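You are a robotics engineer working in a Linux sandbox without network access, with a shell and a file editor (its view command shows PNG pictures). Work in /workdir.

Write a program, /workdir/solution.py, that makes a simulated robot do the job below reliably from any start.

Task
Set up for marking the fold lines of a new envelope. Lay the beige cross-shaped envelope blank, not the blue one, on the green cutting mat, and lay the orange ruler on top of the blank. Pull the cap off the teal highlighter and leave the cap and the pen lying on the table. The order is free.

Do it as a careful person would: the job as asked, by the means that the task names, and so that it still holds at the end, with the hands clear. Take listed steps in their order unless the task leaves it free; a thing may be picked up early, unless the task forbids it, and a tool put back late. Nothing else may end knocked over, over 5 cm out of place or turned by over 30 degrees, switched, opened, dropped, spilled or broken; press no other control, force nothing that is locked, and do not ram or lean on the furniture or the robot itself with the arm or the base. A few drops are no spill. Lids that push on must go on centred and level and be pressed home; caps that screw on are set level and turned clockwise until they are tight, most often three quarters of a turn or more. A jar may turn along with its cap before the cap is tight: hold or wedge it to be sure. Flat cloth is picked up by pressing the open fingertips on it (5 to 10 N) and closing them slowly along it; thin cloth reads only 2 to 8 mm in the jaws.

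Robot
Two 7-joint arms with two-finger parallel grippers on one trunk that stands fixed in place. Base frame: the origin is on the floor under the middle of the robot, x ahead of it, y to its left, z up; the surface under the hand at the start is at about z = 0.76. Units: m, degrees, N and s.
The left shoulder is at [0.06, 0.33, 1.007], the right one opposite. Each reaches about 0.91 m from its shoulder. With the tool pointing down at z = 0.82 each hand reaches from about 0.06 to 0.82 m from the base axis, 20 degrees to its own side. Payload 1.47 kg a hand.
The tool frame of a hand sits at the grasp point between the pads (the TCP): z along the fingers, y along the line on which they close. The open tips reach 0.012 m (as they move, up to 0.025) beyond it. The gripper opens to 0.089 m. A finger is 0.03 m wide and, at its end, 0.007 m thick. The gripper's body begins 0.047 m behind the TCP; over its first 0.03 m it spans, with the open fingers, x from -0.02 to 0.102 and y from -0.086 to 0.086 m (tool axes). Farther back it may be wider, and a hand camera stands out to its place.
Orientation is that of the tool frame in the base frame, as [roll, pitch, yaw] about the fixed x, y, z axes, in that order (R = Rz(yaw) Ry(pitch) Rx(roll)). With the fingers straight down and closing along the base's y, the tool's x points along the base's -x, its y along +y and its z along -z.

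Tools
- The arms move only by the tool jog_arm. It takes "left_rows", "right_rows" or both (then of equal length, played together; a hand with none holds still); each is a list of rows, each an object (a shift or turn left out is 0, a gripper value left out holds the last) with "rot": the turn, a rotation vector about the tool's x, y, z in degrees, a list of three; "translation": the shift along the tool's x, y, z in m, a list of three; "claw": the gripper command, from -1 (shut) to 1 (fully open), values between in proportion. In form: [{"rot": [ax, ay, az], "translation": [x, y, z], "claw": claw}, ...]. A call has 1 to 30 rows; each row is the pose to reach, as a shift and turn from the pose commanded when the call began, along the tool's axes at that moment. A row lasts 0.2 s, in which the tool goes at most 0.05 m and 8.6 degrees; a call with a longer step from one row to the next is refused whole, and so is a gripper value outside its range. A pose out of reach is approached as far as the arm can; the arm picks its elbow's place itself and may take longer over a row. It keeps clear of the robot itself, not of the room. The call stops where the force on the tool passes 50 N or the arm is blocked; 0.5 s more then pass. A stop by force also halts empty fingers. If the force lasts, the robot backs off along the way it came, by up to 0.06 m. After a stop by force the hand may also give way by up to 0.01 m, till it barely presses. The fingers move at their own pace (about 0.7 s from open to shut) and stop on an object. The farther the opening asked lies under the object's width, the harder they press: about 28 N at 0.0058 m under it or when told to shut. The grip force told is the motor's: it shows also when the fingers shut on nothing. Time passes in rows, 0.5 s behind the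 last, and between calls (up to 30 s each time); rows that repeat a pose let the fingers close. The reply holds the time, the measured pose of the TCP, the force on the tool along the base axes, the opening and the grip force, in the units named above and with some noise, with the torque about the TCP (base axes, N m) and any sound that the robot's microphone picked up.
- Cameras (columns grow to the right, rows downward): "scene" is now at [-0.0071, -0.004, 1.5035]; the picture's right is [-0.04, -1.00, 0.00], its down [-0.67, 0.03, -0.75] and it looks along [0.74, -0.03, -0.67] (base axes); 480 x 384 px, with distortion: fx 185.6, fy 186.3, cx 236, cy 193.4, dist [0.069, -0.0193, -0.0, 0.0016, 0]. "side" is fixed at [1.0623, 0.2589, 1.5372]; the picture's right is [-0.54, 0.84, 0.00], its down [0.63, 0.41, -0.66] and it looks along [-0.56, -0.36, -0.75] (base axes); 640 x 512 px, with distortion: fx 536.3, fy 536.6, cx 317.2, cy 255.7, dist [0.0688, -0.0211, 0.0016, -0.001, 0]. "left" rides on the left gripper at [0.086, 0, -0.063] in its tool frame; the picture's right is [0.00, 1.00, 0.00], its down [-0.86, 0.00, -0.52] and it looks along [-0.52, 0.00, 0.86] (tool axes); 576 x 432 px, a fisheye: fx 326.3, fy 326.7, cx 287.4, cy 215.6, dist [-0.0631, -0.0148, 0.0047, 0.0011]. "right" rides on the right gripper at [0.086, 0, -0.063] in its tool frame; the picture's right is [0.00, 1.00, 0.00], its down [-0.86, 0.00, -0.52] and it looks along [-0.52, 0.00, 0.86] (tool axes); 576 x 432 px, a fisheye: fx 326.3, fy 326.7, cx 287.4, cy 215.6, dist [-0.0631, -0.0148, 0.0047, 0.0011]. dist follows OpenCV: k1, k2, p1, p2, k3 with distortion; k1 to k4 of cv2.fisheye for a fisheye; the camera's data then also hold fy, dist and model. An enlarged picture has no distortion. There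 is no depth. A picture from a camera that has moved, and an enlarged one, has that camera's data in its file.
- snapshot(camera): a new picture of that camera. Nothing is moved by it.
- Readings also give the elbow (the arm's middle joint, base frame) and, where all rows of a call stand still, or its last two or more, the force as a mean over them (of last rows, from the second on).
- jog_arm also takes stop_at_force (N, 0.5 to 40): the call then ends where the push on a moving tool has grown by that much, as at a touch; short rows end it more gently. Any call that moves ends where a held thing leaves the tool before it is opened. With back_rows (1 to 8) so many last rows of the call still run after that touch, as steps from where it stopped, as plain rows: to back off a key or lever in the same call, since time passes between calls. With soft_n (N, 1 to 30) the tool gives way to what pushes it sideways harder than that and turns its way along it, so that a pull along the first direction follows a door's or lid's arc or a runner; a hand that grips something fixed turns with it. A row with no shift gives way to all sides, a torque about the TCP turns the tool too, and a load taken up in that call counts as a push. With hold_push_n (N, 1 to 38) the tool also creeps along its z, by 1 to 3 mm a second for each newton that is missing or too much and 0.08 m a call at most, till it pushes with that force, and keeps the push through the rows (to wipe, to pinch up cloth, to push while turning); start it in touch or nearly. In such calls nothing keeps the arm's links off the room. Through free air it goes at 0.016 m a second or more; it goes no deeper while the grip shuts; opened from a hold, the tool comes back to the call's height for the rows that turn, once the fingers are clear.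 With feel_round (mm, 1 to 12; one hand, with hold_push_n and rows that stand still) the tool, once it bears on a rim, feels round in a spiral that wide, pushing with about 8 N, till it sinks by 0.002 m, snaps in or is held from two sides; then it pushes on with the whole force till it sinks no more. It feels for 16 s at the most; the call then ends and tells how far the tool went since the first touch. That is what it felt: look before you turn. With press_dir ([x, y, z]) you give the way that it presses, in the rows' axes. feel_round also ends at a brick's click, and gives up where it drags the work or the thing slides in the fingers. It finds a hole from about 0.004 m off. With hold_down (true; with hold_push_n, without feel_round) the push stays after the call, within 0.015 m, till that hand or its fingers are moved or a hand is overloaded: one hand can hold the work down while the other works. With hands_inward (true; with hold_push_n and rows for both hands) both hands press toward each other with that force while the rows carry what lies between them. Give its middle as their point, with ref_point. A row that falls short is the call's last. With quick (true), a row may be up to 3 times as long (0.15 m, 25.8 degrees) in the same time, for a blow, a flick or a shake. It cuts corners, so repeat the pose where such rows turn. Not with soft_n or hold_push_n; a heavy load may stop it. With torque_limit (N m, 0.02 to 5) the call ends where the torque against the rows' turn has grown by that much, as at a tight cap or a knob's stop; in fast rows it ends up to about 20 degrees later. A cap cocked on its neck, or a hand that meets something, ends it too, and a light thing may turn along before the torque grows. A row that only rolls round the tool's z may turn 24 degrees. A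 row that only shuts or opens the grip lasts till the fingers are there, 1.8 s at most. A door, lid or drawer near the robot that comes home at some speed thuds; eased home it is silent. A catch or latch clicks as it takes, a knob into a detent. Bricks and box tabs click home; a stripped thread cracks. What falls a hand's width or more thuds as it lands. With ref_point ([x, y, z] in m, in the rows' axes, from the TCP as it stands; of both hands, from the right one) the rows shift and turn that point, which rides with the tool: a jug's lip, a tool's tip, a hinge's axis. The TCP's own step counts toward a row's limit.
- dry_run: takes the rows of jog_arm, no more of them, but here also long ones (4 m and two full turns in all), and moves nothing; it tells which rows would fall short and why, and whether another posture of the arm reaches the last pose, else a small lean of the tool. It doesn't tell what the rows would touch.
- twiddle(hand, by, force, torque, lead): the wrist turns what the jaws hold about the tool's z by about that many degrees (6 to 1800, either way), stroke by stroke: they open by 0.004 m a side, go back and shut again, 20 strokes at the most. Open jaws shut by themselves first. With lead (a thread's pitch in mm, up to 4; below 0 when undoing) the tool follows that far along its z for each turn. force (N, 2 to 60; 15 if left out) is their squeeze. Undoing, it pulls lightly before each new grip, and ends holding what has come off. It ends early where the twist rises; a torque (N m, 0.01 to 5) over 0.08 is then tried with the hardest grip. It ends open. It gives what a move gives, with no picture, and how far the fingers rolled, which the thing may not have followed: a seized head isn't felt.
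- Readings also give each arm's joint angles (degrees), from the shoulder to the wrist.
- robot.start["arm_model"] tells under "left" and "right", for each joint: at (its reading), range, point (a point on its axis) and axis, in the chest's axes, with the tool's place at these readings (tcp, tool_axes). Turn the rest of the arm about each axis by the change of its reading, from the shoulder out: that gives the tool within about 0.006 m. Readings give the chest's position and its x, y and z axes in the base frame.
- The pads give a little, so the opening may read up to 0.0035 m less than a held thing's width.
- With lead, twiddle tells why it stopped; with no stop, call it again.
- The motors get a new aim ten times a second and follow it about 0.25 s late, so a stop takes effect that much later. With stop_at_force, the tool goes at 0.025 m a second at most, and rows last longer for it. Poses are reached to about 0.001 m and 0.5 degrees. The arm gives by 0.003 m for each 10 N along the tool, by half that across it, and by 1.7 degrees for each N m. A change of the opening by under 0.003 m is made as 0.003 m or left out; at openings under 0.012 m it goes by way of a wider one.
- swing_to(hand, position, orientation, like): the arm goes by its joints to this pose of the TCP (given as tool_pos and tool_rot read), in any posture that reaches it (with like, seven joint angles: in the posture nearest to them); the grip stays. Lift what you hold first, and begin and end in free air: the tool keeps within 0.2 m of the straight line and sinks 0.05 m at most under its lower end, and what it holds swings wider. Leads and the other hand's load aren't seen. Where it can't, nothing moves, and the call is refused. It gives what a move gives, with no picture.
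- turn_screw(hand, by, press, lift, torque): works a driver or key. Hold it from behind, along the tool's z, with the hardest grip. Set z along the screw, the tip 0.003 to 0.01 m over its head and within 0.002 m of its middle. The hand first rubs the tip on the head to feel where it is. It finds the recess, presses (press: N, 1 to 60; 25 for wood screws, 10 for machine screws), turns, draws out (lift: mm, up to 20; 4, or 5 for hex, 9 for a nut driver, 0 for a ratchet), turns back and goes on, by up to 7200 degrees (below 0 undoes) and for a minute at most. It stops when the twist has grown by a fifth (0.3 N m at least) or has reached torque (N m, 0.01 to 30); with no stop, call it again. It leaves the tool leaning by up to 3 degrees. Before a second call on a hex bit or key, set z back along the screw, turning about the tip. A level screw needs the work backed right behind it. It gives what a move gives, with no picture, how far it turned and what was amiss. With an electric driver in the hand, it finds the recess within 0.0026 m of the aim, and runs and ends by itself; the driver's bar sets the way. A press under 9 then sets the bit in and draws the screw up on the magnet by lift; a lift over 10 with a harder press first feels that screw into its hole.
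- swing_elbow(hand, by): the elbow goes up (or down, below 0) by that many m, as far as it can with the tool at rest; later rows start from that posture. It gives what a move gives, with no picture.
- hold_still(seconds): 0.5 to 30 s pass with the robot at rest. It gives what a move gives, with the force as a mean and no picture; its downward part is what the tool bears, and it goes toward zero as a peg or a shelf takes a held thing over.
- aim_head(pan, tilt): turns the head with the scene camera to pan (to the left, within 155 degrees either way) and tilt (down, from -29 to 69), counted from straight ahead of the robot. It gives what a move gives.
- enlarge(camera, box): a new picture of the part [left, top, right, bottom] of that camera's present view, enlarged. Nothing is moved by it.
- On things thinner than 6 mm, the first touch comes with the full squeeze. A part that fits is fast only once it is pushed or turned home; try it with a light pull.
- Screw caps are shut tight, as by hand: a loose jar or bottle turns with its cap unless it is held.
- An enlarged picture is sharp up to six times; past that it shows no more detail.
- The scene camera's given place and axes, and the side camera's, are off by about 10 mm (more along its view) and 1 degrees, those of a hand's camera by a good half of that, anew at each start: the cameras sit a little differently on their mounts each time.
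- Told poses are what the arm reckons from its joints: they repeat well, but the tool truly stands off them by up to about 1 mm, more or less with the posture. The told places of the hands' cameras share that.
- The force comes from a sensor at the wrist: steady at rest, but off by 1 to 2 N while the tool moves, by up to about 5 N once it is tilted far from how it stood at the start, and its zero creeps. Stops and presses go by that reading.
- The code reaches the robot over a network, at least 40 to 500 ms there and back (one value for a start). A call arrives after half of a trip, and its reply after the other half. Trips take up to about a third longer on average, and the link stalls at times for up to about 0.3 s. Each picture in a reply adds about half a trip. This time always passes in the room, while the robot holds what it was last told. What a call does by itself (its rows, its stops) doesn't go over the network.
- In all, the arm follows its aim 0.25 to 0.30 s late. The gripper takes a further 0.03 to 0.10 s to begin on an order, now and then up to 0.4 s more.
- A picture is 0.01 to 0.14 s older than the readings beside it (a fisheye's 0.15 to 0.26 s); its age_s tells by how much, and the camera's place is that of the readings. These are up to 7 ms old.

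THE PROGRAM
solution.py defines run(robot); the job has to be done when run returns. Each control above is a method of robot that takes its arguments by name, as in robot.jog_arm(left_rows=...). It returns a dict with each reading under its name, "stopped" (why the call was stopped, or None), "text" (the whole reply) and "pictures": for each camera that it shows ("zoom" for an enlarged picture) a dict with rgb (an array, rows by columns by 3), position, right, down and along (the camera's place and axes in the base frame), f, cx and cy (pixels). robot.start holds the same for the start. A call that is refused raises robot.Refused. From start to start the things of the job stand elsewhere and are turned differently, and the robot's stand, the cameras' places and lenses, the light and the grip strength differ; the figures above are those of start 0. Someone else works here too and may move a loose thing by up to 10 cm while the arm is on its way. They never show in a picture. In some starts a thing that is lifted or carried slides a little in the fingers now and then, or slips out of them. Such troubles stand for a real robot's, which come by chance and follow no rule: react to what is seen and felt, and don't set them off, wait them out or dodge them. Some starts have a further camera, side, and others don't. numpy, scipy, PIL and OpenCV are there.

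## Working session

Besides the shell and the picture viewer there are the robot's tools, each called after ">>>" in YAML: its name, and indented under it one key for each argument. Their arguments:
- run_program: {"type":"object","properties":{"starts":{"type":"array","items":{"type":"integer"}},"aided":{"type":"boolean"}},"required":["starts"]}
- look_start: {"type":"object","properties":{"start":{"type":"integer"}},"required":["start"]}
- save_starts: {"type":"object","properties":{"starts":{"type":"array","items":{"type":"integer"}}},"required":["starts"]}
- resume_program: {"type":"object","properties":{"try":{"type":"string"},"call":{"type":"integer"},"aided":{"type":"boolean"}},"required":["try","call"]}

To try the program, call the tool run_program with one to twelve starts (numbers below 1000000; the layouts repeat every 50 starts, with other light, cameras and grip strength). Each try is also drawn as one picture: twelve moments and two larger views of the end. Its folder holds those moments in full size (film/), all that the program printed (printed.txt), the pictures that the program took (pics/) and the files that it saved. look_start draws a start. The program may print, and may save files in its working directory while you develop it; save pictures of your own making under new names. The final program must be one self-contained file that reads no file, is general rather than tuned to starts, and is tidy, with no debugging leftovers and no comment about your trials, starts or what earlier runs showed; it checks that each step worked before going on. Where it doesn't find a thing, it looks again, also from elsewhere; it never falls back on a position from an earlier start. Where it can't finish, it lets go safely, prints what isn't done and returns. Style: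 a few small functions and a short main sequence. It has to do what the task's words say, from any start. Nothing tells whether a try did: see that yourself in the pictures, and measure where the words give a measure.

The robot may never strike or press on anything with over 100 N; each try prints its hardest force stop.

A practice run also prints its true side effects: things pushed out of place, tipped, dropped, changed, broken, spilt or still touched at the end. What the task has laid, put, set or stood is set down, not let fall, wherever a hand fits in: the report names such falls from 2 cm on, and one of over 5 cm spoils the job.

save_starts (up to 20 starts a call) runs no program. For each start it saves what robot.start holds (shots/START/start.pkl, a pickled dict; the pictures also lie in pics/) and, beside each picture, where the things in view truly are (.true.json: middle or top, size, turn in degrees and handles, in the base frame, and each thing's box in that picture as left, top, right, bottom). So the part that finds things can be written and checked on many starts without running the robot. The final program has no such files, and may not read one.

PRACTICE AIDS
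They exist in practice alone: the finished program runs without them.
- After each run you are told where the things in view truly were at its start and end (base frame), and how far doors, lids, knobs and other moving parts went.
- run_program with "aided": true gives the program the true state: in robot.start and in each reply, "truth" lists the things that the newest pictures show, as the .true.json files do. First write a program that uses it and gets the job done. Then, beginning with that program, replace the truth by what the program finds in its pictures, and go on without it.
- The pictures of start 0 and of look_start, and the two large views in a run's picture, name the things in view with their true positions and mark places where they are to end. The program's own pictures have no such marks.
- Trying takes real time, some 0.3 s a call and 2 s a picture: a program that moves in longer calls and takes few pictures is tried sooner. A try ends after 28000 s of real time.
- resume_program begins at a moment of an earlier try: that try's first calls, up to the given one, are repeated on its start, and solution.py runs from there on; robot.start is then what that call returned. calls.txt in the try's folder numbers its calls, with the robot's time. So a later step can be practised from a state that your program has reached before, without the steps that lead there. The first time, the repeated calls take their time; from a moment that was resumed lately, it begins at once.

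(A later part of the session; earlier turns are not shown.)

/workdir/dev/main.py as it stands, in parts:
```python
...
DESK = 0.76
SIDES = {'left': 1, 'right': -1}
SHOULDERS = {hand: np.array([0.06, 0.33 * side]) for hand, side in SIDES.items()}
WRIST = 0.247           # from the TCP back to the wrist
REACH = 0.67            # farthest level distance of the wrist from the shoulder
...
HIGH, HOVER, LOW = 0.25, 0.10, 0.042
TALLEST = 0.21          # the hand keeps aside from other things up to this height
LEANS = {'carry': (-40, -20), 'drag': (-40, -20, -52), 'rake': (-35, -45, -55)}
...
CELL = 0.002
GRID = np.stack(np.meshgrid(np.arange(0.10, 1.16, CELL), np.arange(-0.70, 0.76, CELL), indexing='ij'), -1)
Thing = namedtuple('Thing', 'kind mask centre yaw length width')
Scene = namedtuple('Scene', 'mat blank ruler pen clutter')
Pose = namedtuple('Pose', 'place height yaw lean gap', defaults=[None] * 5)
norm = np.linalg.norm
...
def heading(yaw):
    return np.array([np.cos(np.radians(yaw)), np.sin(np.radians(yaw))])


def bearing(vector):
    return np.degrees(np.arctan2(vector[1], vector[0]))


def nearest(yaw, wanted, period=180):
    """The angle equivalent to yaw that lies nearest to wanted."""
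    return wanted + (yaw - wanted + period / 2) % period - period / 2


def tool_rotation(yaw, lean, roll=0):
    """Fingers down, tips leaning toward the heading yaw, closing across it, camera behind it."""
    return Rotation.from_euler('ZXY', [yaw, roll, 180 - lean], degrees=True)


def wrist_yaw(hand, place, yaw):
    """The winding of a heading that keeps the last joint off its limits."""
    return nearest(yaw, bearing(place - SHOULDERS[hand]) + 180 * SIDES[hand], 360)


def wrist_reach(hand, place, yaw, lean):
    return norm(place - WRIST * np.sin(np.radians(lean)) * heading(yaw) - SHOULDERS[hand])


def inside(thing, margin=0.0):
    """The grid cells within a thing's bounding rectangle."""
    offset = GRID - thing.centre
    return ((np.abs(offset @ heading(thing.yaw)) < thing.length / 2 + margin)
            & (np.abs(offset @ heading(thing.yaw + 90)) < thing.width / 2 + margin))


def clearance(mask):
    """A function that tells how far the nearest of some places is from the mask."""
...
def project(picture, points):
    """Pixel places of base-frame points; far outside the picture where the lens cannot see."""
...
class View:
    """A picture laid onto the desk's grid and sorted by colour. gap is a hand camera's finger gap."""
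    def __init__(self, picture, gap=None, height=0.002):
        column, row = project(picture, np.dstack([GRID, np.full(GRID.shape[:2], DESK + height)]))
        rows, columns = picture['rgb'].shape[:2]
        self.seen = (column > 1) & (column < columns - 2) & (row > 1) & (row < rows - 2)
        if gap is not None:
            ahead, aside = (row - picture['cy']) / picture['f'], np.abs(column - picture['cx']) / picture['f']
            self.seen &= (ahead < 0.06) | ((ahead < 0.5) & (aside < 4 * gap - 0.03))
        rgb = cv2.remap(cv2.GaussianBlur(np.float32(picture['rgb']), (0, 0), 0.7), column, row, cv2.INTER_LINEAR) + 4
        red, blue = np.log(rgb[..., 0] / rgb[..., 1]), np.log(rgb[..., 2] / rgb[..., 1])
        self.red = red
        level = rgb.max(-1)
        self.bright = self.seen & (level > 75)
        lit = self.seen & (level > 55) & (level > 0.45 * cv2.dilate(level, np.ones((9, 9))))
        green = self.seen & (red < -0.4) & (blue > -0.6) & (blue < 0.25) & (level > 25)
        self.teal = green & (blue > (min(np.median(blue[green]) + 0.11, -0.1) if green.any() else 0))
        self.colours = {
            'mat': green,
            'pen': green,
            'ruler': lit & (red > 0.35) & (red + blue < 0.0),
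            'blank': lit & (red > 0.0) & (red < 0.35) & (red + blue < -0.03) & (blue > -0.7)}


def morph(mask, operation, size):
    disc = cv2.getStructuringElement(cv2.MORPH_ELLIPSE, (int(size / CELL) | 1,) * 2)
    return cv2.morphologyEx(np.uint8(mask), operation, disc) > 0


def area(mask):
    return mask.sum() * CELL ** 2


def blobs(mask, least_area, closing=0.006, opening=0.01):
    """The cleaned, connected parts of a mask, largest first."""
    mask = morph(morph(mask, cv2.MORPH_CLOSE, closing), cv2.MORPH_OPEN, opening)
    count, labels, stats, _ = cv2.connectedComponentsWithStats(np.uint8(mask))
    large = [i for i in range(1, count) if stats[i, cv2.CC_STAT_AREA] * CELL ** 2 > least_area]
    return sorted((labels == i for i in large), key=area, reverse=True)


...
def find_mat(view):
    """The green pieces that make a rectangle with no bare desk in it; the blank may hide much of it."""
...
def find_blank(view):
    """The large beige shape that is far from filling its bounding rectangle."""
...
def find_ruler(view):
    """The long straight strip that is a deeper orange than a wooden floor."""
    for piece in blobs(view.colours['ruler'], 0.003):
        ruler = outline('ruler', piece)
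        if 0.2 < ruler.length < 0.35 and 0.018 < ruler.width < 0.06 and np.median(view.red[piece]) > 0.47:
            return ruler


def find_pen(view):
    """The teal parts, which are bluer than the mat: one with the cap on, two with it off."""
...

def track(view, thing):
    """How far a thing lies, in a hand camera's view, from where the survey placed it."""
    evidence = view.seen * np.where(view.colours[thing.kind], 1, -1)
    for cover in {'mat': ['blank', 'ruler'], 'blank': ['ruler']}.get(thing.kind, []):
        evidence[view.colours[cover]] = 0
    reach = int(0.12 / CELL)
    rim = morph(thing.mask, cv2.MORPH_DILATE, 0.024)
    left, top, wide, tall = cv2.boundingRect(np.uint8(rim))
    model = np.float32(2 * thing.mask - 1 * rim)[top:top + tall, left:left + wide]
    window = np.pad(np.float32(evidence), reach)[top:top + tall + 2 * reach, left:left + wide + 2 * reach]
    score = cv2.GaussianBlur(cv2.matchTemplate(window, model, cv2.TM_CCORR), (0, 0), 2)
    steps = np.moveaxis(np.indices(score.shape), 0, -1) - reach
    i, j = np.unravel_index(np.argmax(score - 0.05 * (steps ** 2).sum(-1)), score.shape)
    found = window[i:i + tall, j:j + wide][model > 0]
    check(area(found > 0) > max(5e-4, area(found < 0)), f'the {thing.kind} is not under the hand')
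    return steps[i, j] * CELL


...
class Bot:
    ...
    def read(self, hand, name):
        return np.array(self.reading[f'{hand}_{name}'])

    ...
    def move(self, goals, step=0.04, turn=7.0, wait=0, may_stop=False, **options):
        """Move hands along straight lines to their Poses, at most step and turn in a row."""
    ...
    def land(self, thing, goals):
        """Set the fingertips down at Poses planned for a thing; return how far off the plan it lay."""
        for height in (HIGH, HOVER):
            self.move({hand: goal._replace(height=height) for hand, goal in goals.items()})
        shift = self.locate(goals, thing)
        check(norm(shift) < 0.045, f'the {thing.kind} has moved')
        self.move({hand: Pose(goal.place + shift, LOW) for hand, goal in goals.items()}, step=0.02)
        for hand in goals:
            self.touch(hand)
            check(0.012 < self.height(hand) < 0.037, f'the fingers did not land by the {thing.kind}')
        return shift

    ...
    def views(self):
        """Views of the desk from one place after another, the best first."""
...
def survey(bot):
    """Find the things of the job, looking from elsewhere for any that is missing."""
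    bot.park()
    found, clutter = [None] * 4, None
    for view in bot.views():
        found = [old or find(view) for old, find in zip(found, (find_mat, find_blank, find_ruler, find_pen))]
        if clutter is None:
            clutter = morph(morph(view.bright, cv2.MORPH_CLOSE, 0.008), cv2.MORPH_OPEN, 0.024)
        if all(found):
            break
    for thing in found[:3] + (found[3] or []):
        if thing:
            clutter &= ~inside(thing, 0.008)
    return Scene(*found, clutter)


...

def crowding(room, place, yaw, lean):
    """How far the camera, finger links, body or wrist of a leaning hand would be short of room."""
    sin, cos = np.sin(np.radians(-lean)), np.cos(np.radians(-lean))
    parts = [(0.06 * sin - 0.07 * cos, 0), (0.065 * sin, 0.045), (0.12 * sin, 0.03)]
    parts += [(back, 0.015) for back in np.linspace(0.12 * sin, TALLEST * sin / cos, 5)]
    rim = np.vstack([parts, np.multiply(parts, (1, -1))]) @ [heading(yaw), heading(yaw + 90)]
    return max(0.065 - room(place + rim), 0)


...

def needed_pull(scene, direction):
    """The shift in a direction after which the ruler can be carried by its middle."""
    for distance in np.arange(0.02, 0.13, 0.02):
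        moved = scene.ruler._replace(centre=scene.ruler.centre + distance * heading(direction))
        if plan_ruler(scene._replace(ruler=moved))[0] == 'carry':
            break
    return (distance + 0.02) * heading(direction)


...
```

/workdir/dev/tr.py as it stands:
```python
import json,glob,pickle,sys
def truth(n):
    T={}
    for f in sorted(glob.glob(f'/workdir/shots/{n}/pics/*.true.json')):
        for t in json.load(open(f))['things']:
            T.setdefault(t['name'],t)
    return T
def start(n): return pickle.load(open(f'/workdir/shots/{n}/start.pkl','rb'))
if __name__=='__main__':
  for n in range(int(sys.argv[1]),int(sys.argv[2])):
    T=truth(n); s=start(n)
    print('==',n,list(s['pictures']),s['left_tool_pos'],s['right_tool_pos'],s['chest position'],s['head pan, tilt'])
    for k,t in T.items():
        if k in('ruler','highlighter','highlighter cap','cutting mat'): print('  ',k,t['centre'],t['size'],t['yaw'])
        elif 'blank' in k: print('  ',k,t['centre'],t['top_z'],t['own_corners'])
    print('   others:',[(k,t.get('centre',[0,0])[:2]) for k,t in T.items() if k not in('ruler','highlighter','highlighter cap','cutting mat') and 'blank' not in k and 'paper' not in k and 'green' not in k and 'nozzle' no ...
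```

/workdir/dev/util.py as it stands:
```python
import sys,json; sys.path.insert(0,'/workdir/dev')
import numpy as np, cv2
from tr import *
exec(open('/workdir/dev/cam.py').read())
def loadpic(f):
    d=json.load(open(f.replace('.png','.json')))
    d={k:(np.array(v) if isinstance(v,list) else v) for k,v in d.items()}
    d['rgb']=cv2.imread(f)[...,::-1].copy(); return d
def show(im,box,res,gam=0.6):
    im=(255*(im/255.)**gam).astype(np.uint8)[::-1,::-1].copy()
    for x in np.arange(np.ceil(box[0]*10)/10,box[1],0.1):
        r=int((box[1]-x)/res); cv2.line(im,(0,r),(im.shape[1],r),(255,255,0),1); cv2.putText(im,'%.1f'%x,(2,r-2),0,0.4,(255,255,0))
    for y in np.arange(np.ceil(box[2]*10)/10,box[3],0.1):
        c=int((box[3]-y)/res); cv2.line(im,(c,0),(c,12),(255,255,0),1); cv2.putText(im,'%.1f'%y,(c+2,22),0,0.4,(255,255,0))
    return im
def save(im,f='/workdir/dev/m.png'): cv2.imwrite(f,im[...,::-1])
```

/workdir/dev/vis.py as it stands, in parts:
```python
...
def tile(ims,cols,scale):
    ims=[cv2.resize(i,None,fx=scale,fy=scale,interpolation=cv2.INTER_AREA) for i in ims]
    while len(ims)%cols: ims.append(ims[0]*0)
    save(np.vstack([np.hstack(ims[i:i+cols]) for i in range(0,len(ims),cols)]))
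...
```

```bash
cd /workdir; cat > dev/t8.py <<'E'
import sys,os; sys.path.insert(0,'/workdir/dev')
from vis import *
seen=set()
for d in sorted(glob.glob('/workdir/runs/0[0-2]*')):
    n=int(d.split('start')[1]); f=sorted(glob.glob(d+'/pics/*zoom.png'))
    if n in seen or not f: continue
    p=loadpic(f[0])
    if p['rgb'].shape[1]<400: continue
    v=View(p); m,b,r=find_mat(v),find_blank(v),find_ruler(v)
    if not(m and b): continue
    seen.add(n)
    cl=v.bright.copy()
    for t in (m,b,r):
        if t: cl&=~inside(t,.008)
    out=[]
    for name,off in (('env',(.167,-.441)),('bottle',(.33,-.36))):
        c=((m.centre+off-GRID[0,0])/CELL).astype(int)
        for piece in blobs(cl,4e-4,.008,.024):
            if piece[c[0],c[1]]:
                out.append('%s a%.3f red %.2f sd %.3f beige %.2f'%(name,area(piece),np.median(v.red[piece]),v.red[piece].std(),v.colours['blank'][piece].mean()))
    print(n,'blank red %.2f'%np.median(v.red[b.mask]),*out,sep=' | ')
E
python dev/t8.py
```

```text
0 | blank red 0.18 | env a0.022 red 0.19 sd 0.011 beige 1.00
15 | blank red 0.20 | env a0.024 red 0.20 sd 0.012 beige 1.00 | bottle a0.018 red 0.06 sd 0.081 beige 0.84
24 | blank red 0.13 | env a0.023 red 0.13 sd 0.019 beige 1.00
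8 | blank red 0.18 | env a0.026 red 0.17 sd 0.020 beige 0.99 | bottle a0.018 red 0.10 sd 0.067 beige 0.93
1 | blank red 0.13 | env a0.024 red 0.14 sd 0.023 beige 0.99 | bottle a0.022 red 0.04 sd 0.132 beige 0.76
13 | blank red 0.17 | env a0.023 red 0.17 sd 0.021 beige 1.00 | bottle a0.019 red 0.07 sd 0.133 beige 0.85
25 | blank red 0.14 | env a0.024 red 0.14 sd 0.022 beige 0.99 | bottle a0.021 red 0.04 sd 0.170 beige 0.73
5 | blank red 0.18 | env a0.024 red 0.16 sd 0.021 beige 0.97 | bottle a0.021 red 0.05 sd 0.157 beige 0.68
14 | blank red 0.21 | env a0.022 red 0.21 sd 0.023 beige 1.00 | bottle a0.015 red 0.10 sd 0.123 beige 0.86
21 | blank red 0.18 | env a0.024 red 0.18 sd 0.023 beige 0.99 | bottle a0.018 red 0.11 sd 0.080 beige 0.90
23 | blank red 0.17 | env a0.023 red 0.16 sd 0.020 beige 0.99 | bottle a0.007 red 0.10 sd 0.085 beige 0.87
27 | blank red 0.15 | env a0.023 red 0.15 sd 0.013 beige 1.00
28 | blank red 0.18 | env a0.024 red 0.18 sd 0.023 beige 0.99
36 | blank red 0.22 | env a0.021 red 0.22 sd 0.013 beige 1.00 | bottle a0.018 red 0.08 sd 0.155 beige 0.77
```

```bash
cd /workdir; cat > dev/t8.py <<'E'
import sys,os; sys.path.insert(0,'/workdir/dev')
from vis import *
seen=set(); ims=[]
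for d in sorted(glob.glob('/workdir/runs/0[0-2]*')):
    n=int(d.split('start')[1]); f=sorted(glob.glob(d+'/pics/*zoom.png'))
    if n in seen or not f: continue
    p=loadpic(f[0])
    if p['rgb'].shape[1]<400: continue
    v=View(p); m,b,r=find_mat(v),find_blank(v),find_ruler(v)
    if not(m and b): continue
    seen.add(n)
    cl=v.bright.copy()
    for t in [m,b,r]+(find_pen(v) or []):
        if t: cl&=~inside(t,.008)
    c,r_=project(p,np.dstack([GRID,np.full(GRID.shape[:2],DESK)]))
    im=np.uint8(255*(cv2.remap(p['rgb'],c,r_,cv2.INTER_LINEAR)/255.)**.7)
    for piece in blobs(cl,4e-4,.008,.024):
        im[morph(piece,cv2.MORPH_GRADIENT,.004)]=(0,255,0) if area(piece)>.012 and v.red[piece].std()<.04 else (255,0,255)
    im=np.ascontiguousarray(im[150:500,60:480][::-1,::-1]); cv2.putText(im,str(n),(5,40),0,1.2,(255,255,255),2); ims.append(im)
tile(ims,4,.9)
E
python dev/t8.py
```

```text
(no output)
```

View /workdir/dev/m.png

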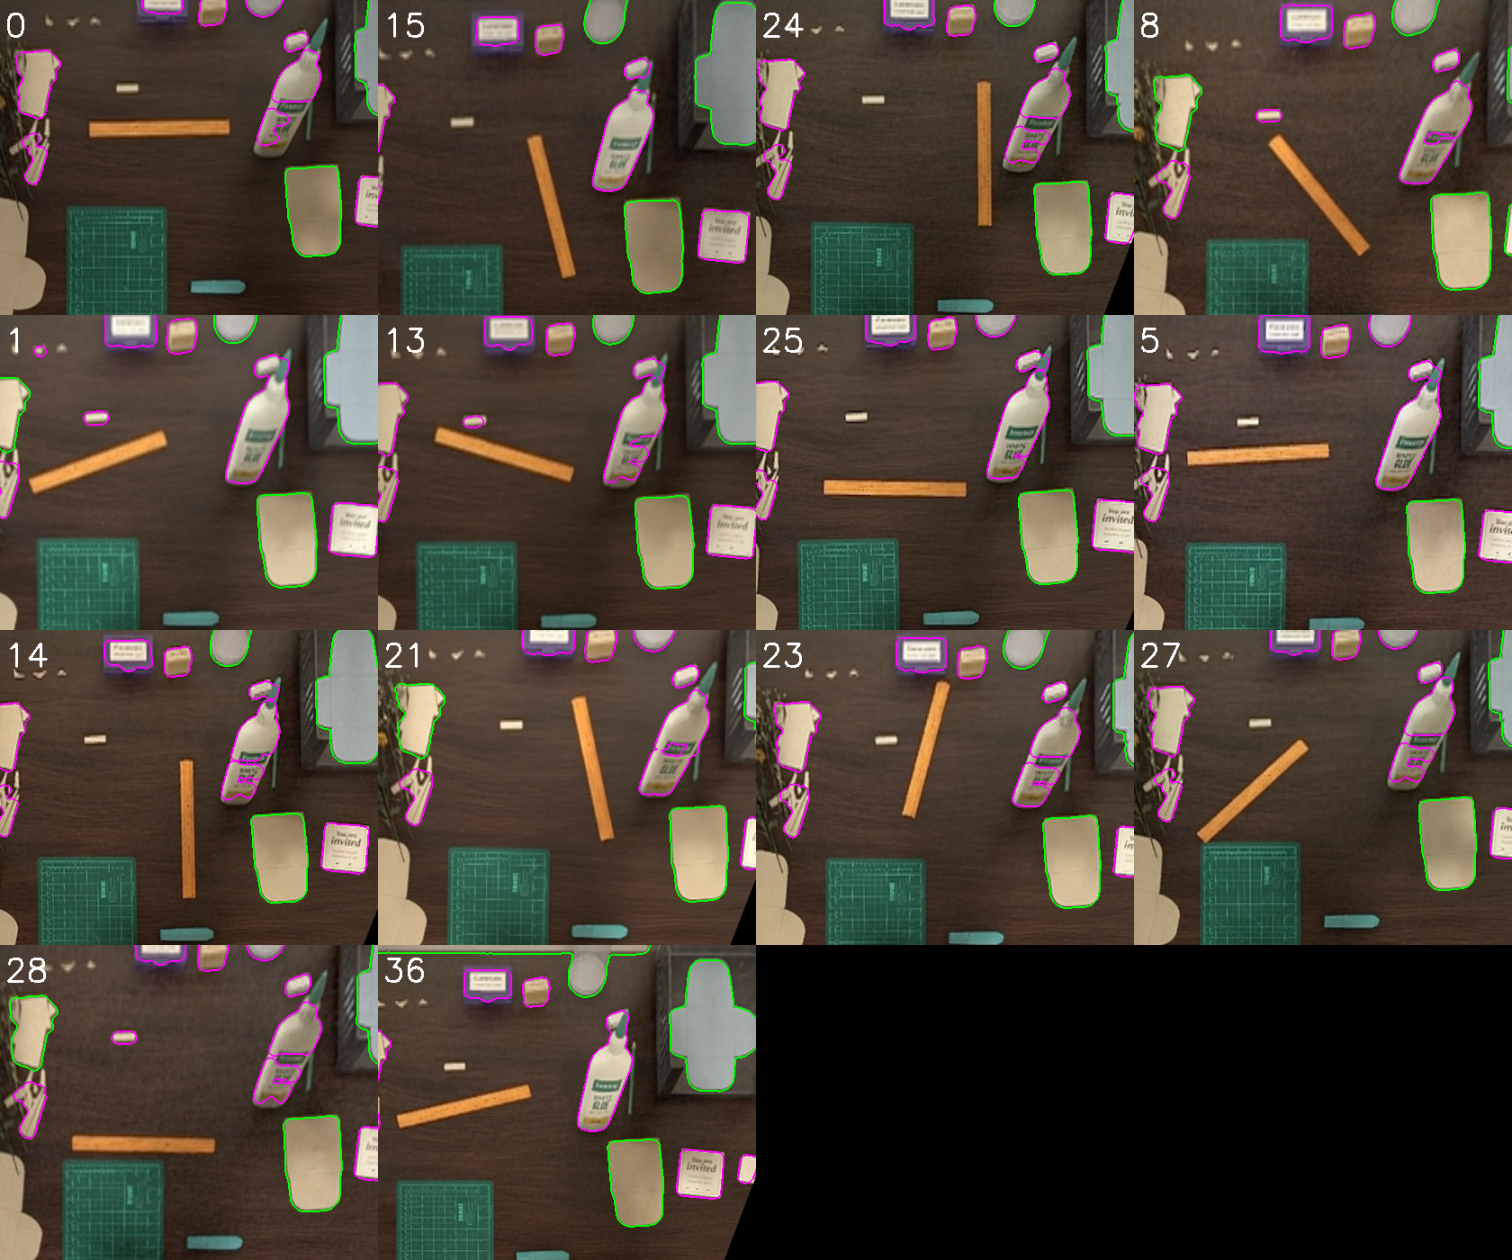

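```bash
cd /workdir; cat > dev/t8.py <<'E'
import sys,os; sys.path.insert(0,'/workdir/dev')
from vis import *
seen=set(); ims=[]
K=float(sys.argv[1])
for d in sorted(glob.glob('/workdir/runs/0[0-2]*')):
    n=int(d.split('start')[1]); f=sorted(glob.glob(d+'/pics/*zoom.png'))
    if n in seen or not f: continue
    p=loadpic(f[0])
    if p['rgb'].shape[1]<400: continue
    v=View(p); m,b,r=find_mat(v),find_blank(v),find_ruler(v)
    if not(m and b): continue
    seen.add(n)
    c,r_=project(p,np.dstack([GRID,np.full(GRID.shape[:2],DESK)]))
    rgb=cv2.remap(cv2.GaussianBlur(np.float32(p['rgb']),(0,0),.7),c,r_,cv2.INTER_LINEAR)+4
    g=rgb[...,1]; med=np.median(g[v.seen]); print(n,med.round(),np.median(rgb.max(-1)[v.seen]).round(),end=' | ')
    cl=v.seen&(g>K*med)
    for t in [m,b,r]+(find_pen(v) or []):
        if t: cl&=~inside(t,.008)
    im=np.uint8(255*(cv2.remap(p['rgb'],c,r_,cv2.INTER_LINEAR)/255.)**.7)
    for piece in blobs(cl,4e-4,.012,.024):
        im[morph(piece,cv2.MORPH_GRADIENT,.004)]=(0,255,0) if area(piece)>.012 and v.red[piece].std()<.04 else (255,0,255)
    im=np.ascontiguousarray(im[150:500,60:480][::-1,::-1]); cv2.putText(im,str(n),(5,40),0,1.2,(255,255,255),2); ims.append(im)
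tile(ims,4,.9)
E
python dev/t8.py 1.5
```

```text
0 28.0 38.0 | 15 27.0 37.0 | 24 34.0 42.0 | 8 38.0 50.0 | 1 42.0 53.0 | 13 33.0 43.0 | 25 36.0 46.0 | 5 39.0 51.0 | 14 35.0 47.0 | 21 42.0 55.0 | 23 39.0 50.0 | 27 36.0 45.0 | 28 35.0 47.0 | 36 37.0 49.0 | 
```

View /workdir/dev/m.png

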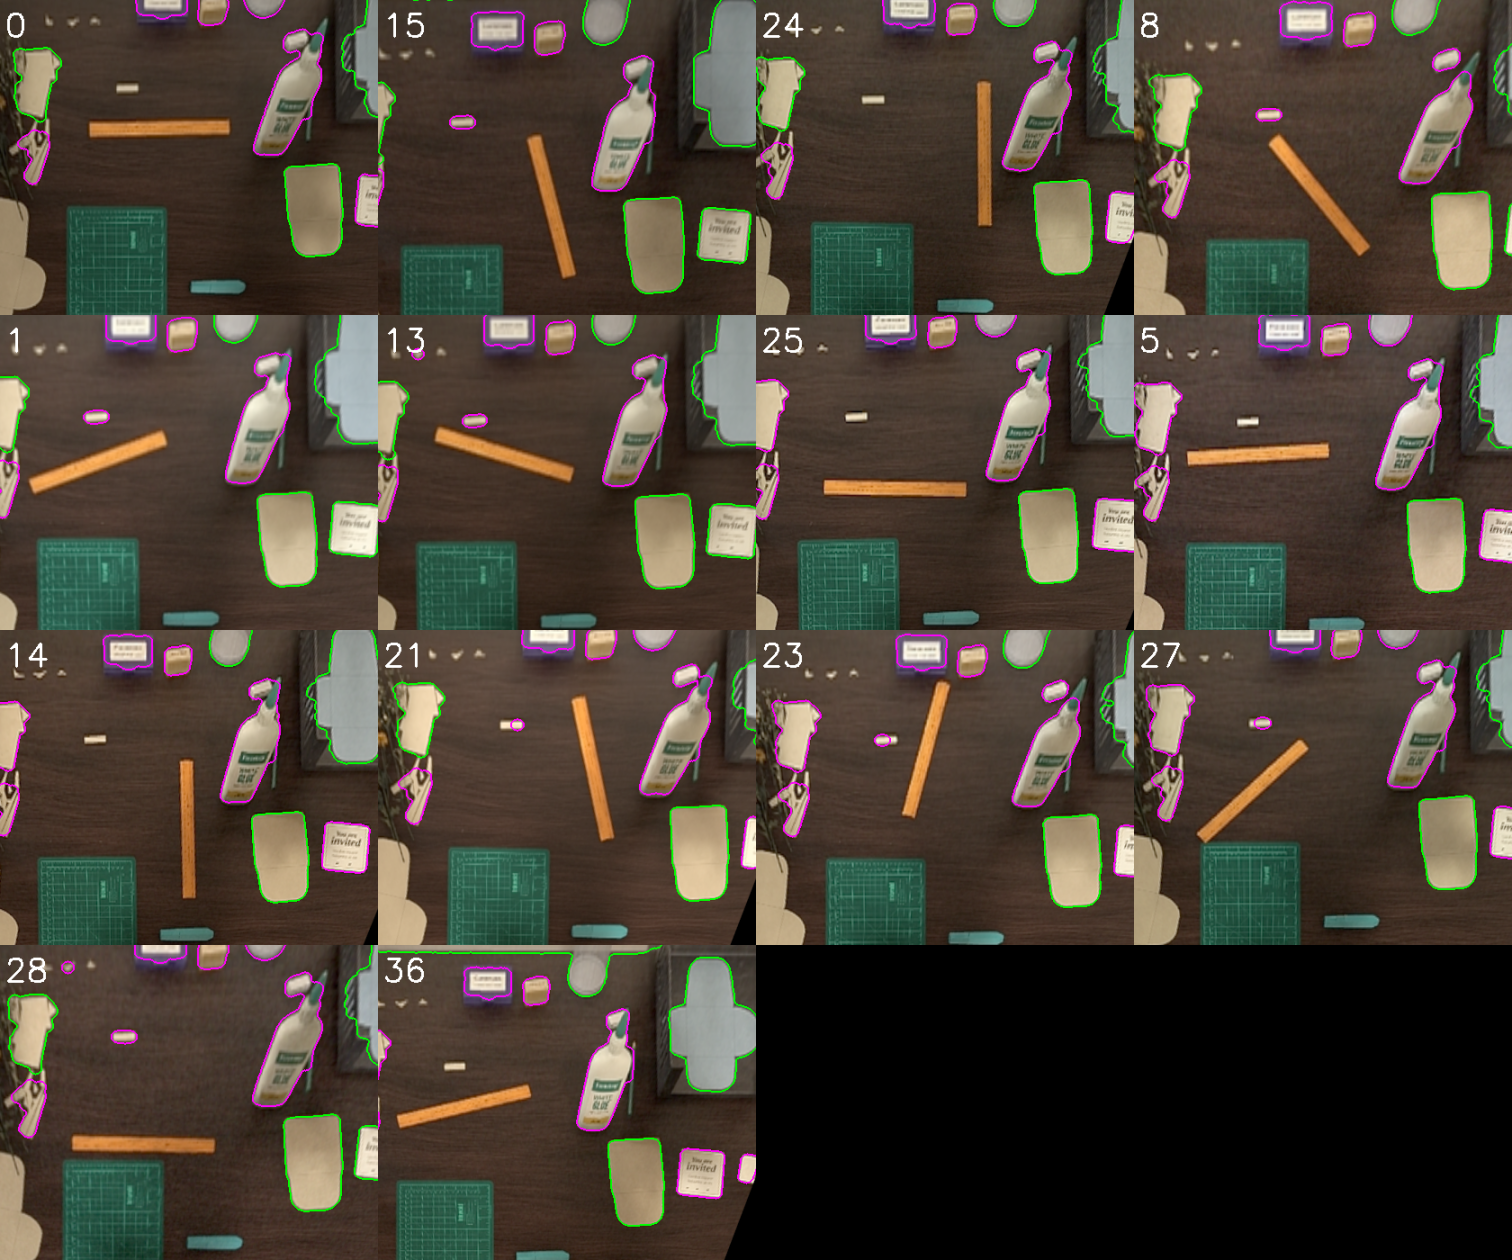

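```bash
cd /workdir; python - <<'E'
s=open('dev/main.py').read()
def rep(a,b):
    global s
    assert s.count(a)==1,(a,s.count(a)); s=s.replace(a,b)
rep("'mat blank ruler pen clutter')","'mat blank ruler pen clutter tall')")
rep("self.bright = self.seen & (level > 75)","self.bright = self.seen & (rgb[..., 1] > 1.5 * np.median(rgb[self.seen, 1]))")
rep('''def track(view, thing):''','''def find_clutter(view, things):
    """Masks of all other things, and of those that may stand tall: neither small nor plain like paper."""
    others = view.bright.copy()
    for thing in filter(None, things):
        others &= ~inside(thing, 0.008)
    clutter, tall = np.zeros_like(others), np.zeros_like(others)
    for piece in blobs(others, 2e-4, closing=0.012, opening=0.012):
        clutter |= piece
        if area(piece) > 0.006 and view.red[piece].std() > 0.04:
            tall |= piece
    return clutter, tall


def track(view, thing):''')
rep('''    found, clutter = [None] * 4, None
    for view in bot.views():
        found = [old or find(view) for old, find in zip(found, (find_mat, find_blank, find_ruler, find_pen))]
        if clutter is None:
            clutter = morph(morph(view.bright, cv2.MORPH_CLOSE, 0.008), cv2.MORPH_OPEN, 0.024)
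        if all(found):
            break
    for thing in found[:3] + (found[3] or []):
        if thing:
            clutter &= ~inside(thing, 0.008)
    return Scene(*found, clutter)
''','''    found, overview = [None] * 4, None
    for view in bot.views():
        overview = overview or view
        found = [old or find(view) for old, find in zip(found, (find_mat, find_blank, find_ruler, find_pen))]
        if all(found):
            break
    return Scene(*found, *find_clutter(overview, found[:3] + (found[3] or [])))
''')
rep('''        for height in (HIGH, HOVER):
            self.move({hand: goal._replace(height=height) for hand, goal in goals.items()})
''','''        for height in (HIGH, HOVER):
            self.move({hand: goal._replace(place=behind(goal, 0.05), height=height) for hand, goal in goals.items()})
''')
rep('''def wrist_reach(hand, place, yaw, lean):
    return norm(place - WRIST * np.sin(np.radians(lean)) * heading(yaw) - SHOULDERS[hand])
''','''def behind(pose, distance):
    """The place under the point that lies a distance back from the TCP along the fingers."""
    return pose.place - distance * np.sin(np.radians(pose.lean)) * heading(pose.yaw)
''')
a=s.index('def crowding('); b=s.index('def needed_pull(')
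s=s[:a]+'''def crowding(room, pose):
    """How far the fingers, camera, links, body or wrist of a leaning hand would be short of room."""
    sin, cos = np.sin(np.radians(-pose.lean)), np.cos(np.radians(-pose.lean))
    parts = [(0, 0.01), (0.06 * sin - 0.07 * cos, 0), (0.065 * sin, 0.045), (0.12 * sin, 0.03)]
    parts += [(back, 0.015) for back in np.linspace(0.12 * sin, TALLEST * sin / cos, 5)]
    rim = np.vstack([parts, np.multiply(parts, (1, -1))]) @ [heading(pose.yaw), heading(pose.yaw + 90)]
    return max(0.065 - room(pose.place + rim), 0)


def plan_ruler(scene):
    """The best way to the ruler that is in reach and off the clutter: (way, hand, Pose).

    The ways: carry it by its middle, drag it nearer by an end, or rake it nearer from its far edge.
    """
    ruler, floor_room, hand_room, options = scene.ruler, clearance(scene.clutter), clearance(scene.tall), []
    for hand, turn, offset in product(SIDES, (0, 90, 180, 270), np.arange(-9, 10) * 0.015):
        way = 'rake' if turn % 180 else 'carry' if abs(offset) < 0.04 else 'drag'
        yaw = ruler.yaw + turn
        place = ruler.centre + offset * heading(ruler.yaw) - 0.025 * (way == 'rake') * heading(yaw)
        facing = abs(nearest(yaw - bearing(SHOULDERS[hand] - place), 0, 360))
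        for rank, lean in enumerate(LEANS[way]):
            pose = Pose(place, None, wrist_yaw(hand, place, yaw), lean, 0.066)
            reach = norm(behind(pose, WRIST) - SHOULDERS[hand])
            if 0.25 < reach < REACH + 0.025 and facing < 125:
                cost = (20 * crowding(hand_room, pose) + 5 * max(0.055 - floor_room([place]), 0)
                        + (3 if reach > REACH else 0.1) * reach
                        + abs(offset) + 0.02 * rank + {'carry': 0, 'drag': 0.05, 'rake': 0.15}[way])
                options.append((cost, way, hand, pose))
    return min(options, key=lambda option: option[0])[1:] if options else (None, None, None)


'''+s[b:]
open('dev/main.py','w').write(s)
E
grep -n "wrist_reach" dev/main.py
cat > dev/t6.py <<'E'
import sys,glob,importlib; sys.path.insert(0,'/workdir/dev')
from vis import *
f=sorted(glob.glob('/workdir/runs/016_start8/pics/*zoom.png'))
v=View(loadpic(f[2])); th=[find_mat(v),find_blank(v),find_ruler(v)]+find_pen(v)
cl=find_clutter(v,th)
M0=np.array([.411,-.015])+[.006,-.004]
H=[(0,s*.04,z,.012) for s in(-1,1) for z in(.01,-.02)]+[(0,s*.057,-.06,.02) for s in(-1,1)]+[(0,s*.025,z,.037) for s in(-1,1) for z in(-.09,-.12)]
H+=[(.08,0,-.07,.025)]+[(0,0,z,.047) for z in(-.15,-.18,-.21,-.25)]
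H=np.array(H)
def gap(p,B):
    P=tool_rotation(p.yaw,p.lean).apply(H[:,:3])+[*p.place,.027]
    def box(c,h): return (norm(np.maximum(np.abs(P-c)-h,0),axis=1)-H[:,3]).min()
    return min(box([*B,.07],[.0185,.0385,.07]),box([*B,.16],[.012,.012,.025]))
def layout(n):
    T=truth(n); M=np.array(T['green mat']['top'][:2]) if 'green mat' in T else np.array(T['cutting mat']['centre'][:2])
    return M,np.array(T['ruler']['centre'][:2]),nearest(T['ruler']['yaw'],0)
def play(M,c,y):
    cm=[np.roll(m,np.round((M-M0)/CELL).astype(int),(0,1)) for m in cl]; r=Thing('ruler',None,c,y,.31,.028); g=1; seq=[]
    for k in range(6):
        sc=Scene(None,None,r,None,*cm); way,h,p=plan_ruler(sc)
        if not way: seq.append('!'); break
        g=min(g,gap(p,M+[.283,-.34])); seq.append('%s-%s o%.2f y%d l%d'%(way,h[0],(p.place-r.centre)@heading(r.yaw),p.yaw,p.lean))
        if way=='carry': break
        r=r._replace(centre=r.centre+needed_pull(sc,p.yaw if way=='rake' else bearing(M-r.centre)))
    return round(float(g),3),seq
if __name__=='__main__':
  for n in range(40):
    g,seq=play(*layout(n))
    if len(seq)>1 or g<.03 or 'l-40' not in seq[0] or 'carry-l' in seq[0]: print(n,g,seq)
  print('21 moved',play(np.array([.45,0]),np.array([.799,-.269]),10))
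  rng=np.random.default_rng(0); res=[]
  while len(res)<int(sys.argv[1]):
    M,c,y=layout(rng.integers(40)); c=c+rng.uniform(.06,.1)*heading(rng.uniform(0,360))
    pts=c-M+np.outer(np.linspace(-.155,.155,30),heading(y))
    if (norm(np.maximum(np.abs(pts-[.283,-.34])-[.0185,.0385],0),axis=1)).min()<.016 or (np.abs(pts)<[.165,.125]).all(1).any(): continue
    g,seq=play(M,c,y); res.append(''.join(s[0] for s in seq))
    if g<.012 or seq[-1][0]!='c' or len(seq)>2: print(M.round(2),(c-M).round(2),round(y),g,seq)
  print(Counter(res))
E
time python dev/t6.py 250
```

```text
0 0.06 ['rake-r o0.00 y-177 l-45', 'carry-r o0.00 y-88 l-40']
1 0.25 ['carry-l o-0.02 y110 l-40']
3 0.199 ['carry-l o0.00 y112 l-40']
4 0.15 ['carry-l o0.00 y127 l-40']
5 0.15 ['rake-r o0.03 y-177 l-45', 'carry-l o0.00 y93 l-40']
6 0.024 ['carry-r o0.00 y-185 l-40']
7 0.026 ['carry-r o0.00 y-186 l-40']
13 0.066 ['rake-r o-0.02 y-197 l-45', 'carry-r o0.00 y-107 l-40']
21 0.026 ['carry-r o0.03 y-167 l-40']
22 0.082 ['carry-r o0.00 y-108 l-20']
24 0.022 ['drag-r o-0.09 y-179 l-40', 'carry-r o0.00 y-180 l-40']
25 0.085 ['carry-r o-0.01 y-92 l-20']
27 0.253 ['carry-l o0.00 y133 l-40']
32 0.162 ['carry-l o0.00 y124 l-40']
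34 0.06 ['rake-r o-0.00 y-184 l-35', 'carry-r o0.00 y-93 l-40']
36 0.221 ['drag-l o-0.06 y104 l-40', 'carry-l o0.00 y104 l-40']
37 0.186 ['carry-l o0.00 y124 l-40']
38 0.183 ['carry-l o0.00 y111 l-40']
21 moved (0.018, ['drag-r o-0.13 y-169 l-52', 'carry-r o0.00 y-170 l-40'])
[0.45 0.05] [ 0.44 -0.01] -87 0.209 ['rake-l o-0.12 y183 l-55', 'rake-l o0.00 y183 l-35', 'carry-l o0.00 y93 l-40']
[0.5 0. ] [ 0.38 -0.15] -88 0.073 ['rake-r o0.00 y-178 l-55', 'rake-r o0.00 y-178 l-35', 'carry-r o0.00 y-88 l-20']
[0.5  0.05] [ 0.26 -0.24] -5 0.011 ['carry-r o-0.01 y-185 l-40']
[0.5 0. ] [ 0.41 -0.05] -88 0.065 ['rake-r o0.14 y-178 l-55', 'rake-r o0.00 y-178 l-35', 'carry-r o0.00 y-88 l-40']
[0.45 0.05] [ 0.45 -0.18] 20 0.011 ['drag-r o-0.04 y-160 l-52', 'carry-r o-0.02 y-160 l-40']
[0.45 0.1 ] [ 0.41 -0.22] 21 -0.007 ['carry-r o-0.02 y-158 l-40']
[0.5  0.05] [ 0.4  -0.25] -5 0.01 ['drag-r o-0.13 y-185 l-40', 'carry-r o0.00 y-185 l-40']
[0.5  0.05] [ 0.41 -0.26] -5 0.005 ['drag-r o-0.13 y-185 l-40', 'carry-r o0.00 y-184 l-40']
[0.5 0. ] [ 0.41 -0.03] -88 0.089 ['rake-r o0.12 y-178 l-55', 'rake-r o0.00 y-178 l-35', 'carry-r o0.00 y-88 l-40']
[0.45 0.05] [ 0.3  -0.22] 17 0.011 ['drag-r o-0.06 y-162 l-40', 'carry-r o0.00 y-163 l-40']
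[0.45 0.05] [ 0.26 -0.28] 17 0.008 ['drag-r o-0.06 y-163 l-40', 'carry-r o0.00 y-163 l-40']
[0.4 0.1] [ 0.3  -0.23] 14 0.009 ['drag-r o-0.06 y-166 l-40', 'carry-r o0.00 y-165 l-40']
[0.45 0.05] [ 0.41 -0.1 ] -87 0.088 ['rake-r o0.06 y-177 l-55', 'drag-l o-0.07 y93 l-40', 'carry-l o0.00 y93 l-40']
[0.5 0. ] [ 0.41 -0.1 ] -88 0.057 ['rake-r o0.06 y-178 l-55', 'rake-r o0.00 y-178 l-35', 'carry-r o0.00 y-88 l-40']
Counter({'c': 161, 'dc': 52, 'rc': 31, 'rrc': 5, 'rdc': 1})
real	0m13.745s
user	0m13.457s
sys	0m0.158s
```

```bash
cd /workdir; cat dev/main.py dev/dbg.py > solution.py
```

```text
(no output)
```

>>> resume_program:
  try: "028_start21"
  call: 50
  aided: true

```text
start 21: the program ran to its end; ended at 256 s after 92 calls; force stops 0; side effects: none; picture: runs/031_start21/film.png
truly, at the start (base frame, m): envelope blank middle [0.454, 0.267, 0.761], its own corners [[0.325, 0.338, 0.76], [0.307, 0.254, 0.76], [0.592, 0.2, 0.765], [0.607, 0.272, 0.765]], 100% lying open; green mat top [0.45, 0.001, 0.762], turned 0.0 degrees; ruler middle [0.776, -0.203, 0.761], turned 13.0 degrees; highlighter middle [0.42, -0.23, 0.768], turned -89.0 degrees; highlighter cap middle [0.419, -0.183, 0.769], turned 91.0 degrees; glue nozzle middle [0.733, -0.34, 0.935], turned to 0.0 degrees (shut 0.0, open 180.0); cutting mat middle [0.45, 0.0, 0.761], turned 0.0 degrees; finished envelope middle [0.617, -0.441, 0.761], its own corners [[0.505, -0.406, 0.76], [0.511, -0.492, 0.76], [0.594, -0.48, 0.761], [0.589, -0.406, 0.761]], 52% lying open; glue bottle middle [0.733, -0.34, 0.842], turned -90.0 degrees; right table drawer middle [0.437, -0.37, 0.664], slid to 0.0 (shut 0.0, open 0.31); long thin paper wedge middle [0.697, 0.169, 0.76], its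 own corners [[0.653, 0.192, 0.76], [0.649, 0.179, 0.76], [0.744, 0.151, 0.76], [0.743, 0.155, 0.76]], 100% lying open; long wide paper wedge middle [0.71, 0.176, 0.76], its own corners [[0.666, 0.208, 0.761], [0.653, 0.194, 0.76], [0.76, 0.151, 0.761], [0.666, 0.208, 0.761]], 100% lying open; paper scrap middle [0.729, 0.192, 0.76], its own corners [[0.722, 0.196, 0.76], [0.714, 0.187, 0.76], [0.74, 0.193, 0.76], [0.74, 0.193, 0.76]], 100% lying open; paper strip middle [0.731, 0.184, 0.76], its own corners [[0.703, 0.184, 0.76], [0.703, 0.184, 0.76], [0.754, 0.184, 0.76], [0.738, 0.191, 0.76]], 100% lying open; paper strip middle [0.736, 0.216, 0.76], its own corners [[0.716, 0.233, 0.76], [0.743, 0.192, 0.76], [0.758, 0.201, 0.76], [0.727, 0.239, 0.76]], 100% lying open; invitation card middle [0.62, -0.59, 0.76], its own corners [[0.573, -0.536, 0.76], [0.563, -0.633, 0.76], [0.666, -0.644, 0.76], [0.677, -0.547, 0.76]], 100% lying open
truly, at the end (base frame, m): envelope blank middle [0.444, -0.004, 0.763], its own corners [[0.301, 0.036, 0.763], [0.303, -0.05, 0.763], [0.593, -0.038, 0.763], [0.592, 0.035, 0.763]], 100% lying open; green mat top [0.45, 0.0, 0.762], turned 0.0 degrees; ruler middle [0.451, -0.006, 0.764], turned 1.0 degrees; highlighter middle [0.42, -0.291, 0.768], turned -89.0 degrees; finished envelope middle [0.617, -0.441, 0.761], its own corners [[0.505, -0.406, 0.76], [0.511, -0.492, 0.76], [0.594, -0.48, 0.761], [0.589, -0.406, 0.761]], 52% lying open; right table drawer middle [0.437, -0.37, 0.664], slid to 0.0 (shut 0.0, open 0.31); left table drawer middle [0.437, 0.37, 0.664], slid to 0.0 (shut 0.0, open 0.31); invitation card middle [0.62, -0.59, 0.76], its own corners [[0.573, -0.536, 0.76], [0.563, -0.633, 0.76], [0.666, -0.644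, 0.76], [0.677, -0.547, 0.76]], 100% lying open; letter middle [0.66, 0.5, 0.76], its own corners [[0.551, 0.543, 0.76], [0.56, 0.438, 0.76], [0.769, 0.457, 0.76], [0.76, 0.561, 0.76]], 100% lying open; highlighter cap middle [0.42, -0.182, 0.769], turned 91.0 degrees; glue nozzle middle [0.733, -0.34, 0.935], turned to 0.0 degrees (shut 0.0, open 180.0); blank paper label middle [0.63, -0.7, 0.76], its own corners [[0.597, -0.712, 0.76], [0.656, -0.723, 0.76], [0.662, -0.688, 0.76], [0.603, -0.678, 0.76]], 100% lying open; glue bottle middle [0.733, -0.34, 0.842], turned -90.0 degrees
truly, parts that move: glue nozzle turns from 0 (shut) to 180 (open) degrees: 0 at the start, 0 to 0 on the way, 0 at the end; right table drawer slides from 0 (shut) to 310 (open) mm: 0 at the start, 0 to 0 on the way, 0 at the end; left table drawer slides from 0 (shut) to 310 (open) mm: 0 at the start, 0 to 0 on the way, 0 at the end

t91 m460,-8,-1 b458,-12,0 r813,-285,9 p428,-232,-90
  land {'r': ([-133, -21], -171, -52)} r[-8, 14]e[6, -2] r[-6, 12]e[8, -4] pinch 19s 7.2
t136 m460,-8,-1 b458,-12,0 r715,-208,10 p428,-233,90
  land {'r': ([0, 0], -170, -40)} r[-10, 10]e[2, -3] r[-14, 10]e[-2, -3] pinch 21s 4.5 b[-2, 4]e[12, -3]
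t193 m460,-8,-1 b457,-12,0 r464,-14,0 p428,-233,90
  land {'l': ([0, 50], 270, 20), 'r': ([0, -50], -270, 20)} p[-4, 12]e[4, 1] p[-12, 6]e[-4, -5]Setback while pulling the cap off the highlighter: stopped in row 3 (right hand): the held thing left the tool; the commanded pose is now the measured one

t222 m460,-8,-1 b457,-12,0 r464,-14,0 p428,-231,90
  land {'l': ([0, 43], 270, 20), 'r': ([0, -43], -270, 20)} p[-4, 14]e[4, 20] p[-14, 6]e[-6, 12]
t253 m460,-8,-1 b457,-12,0 r464,-14,0 p426,-318,-89 p429,-193,-84
All done.
```

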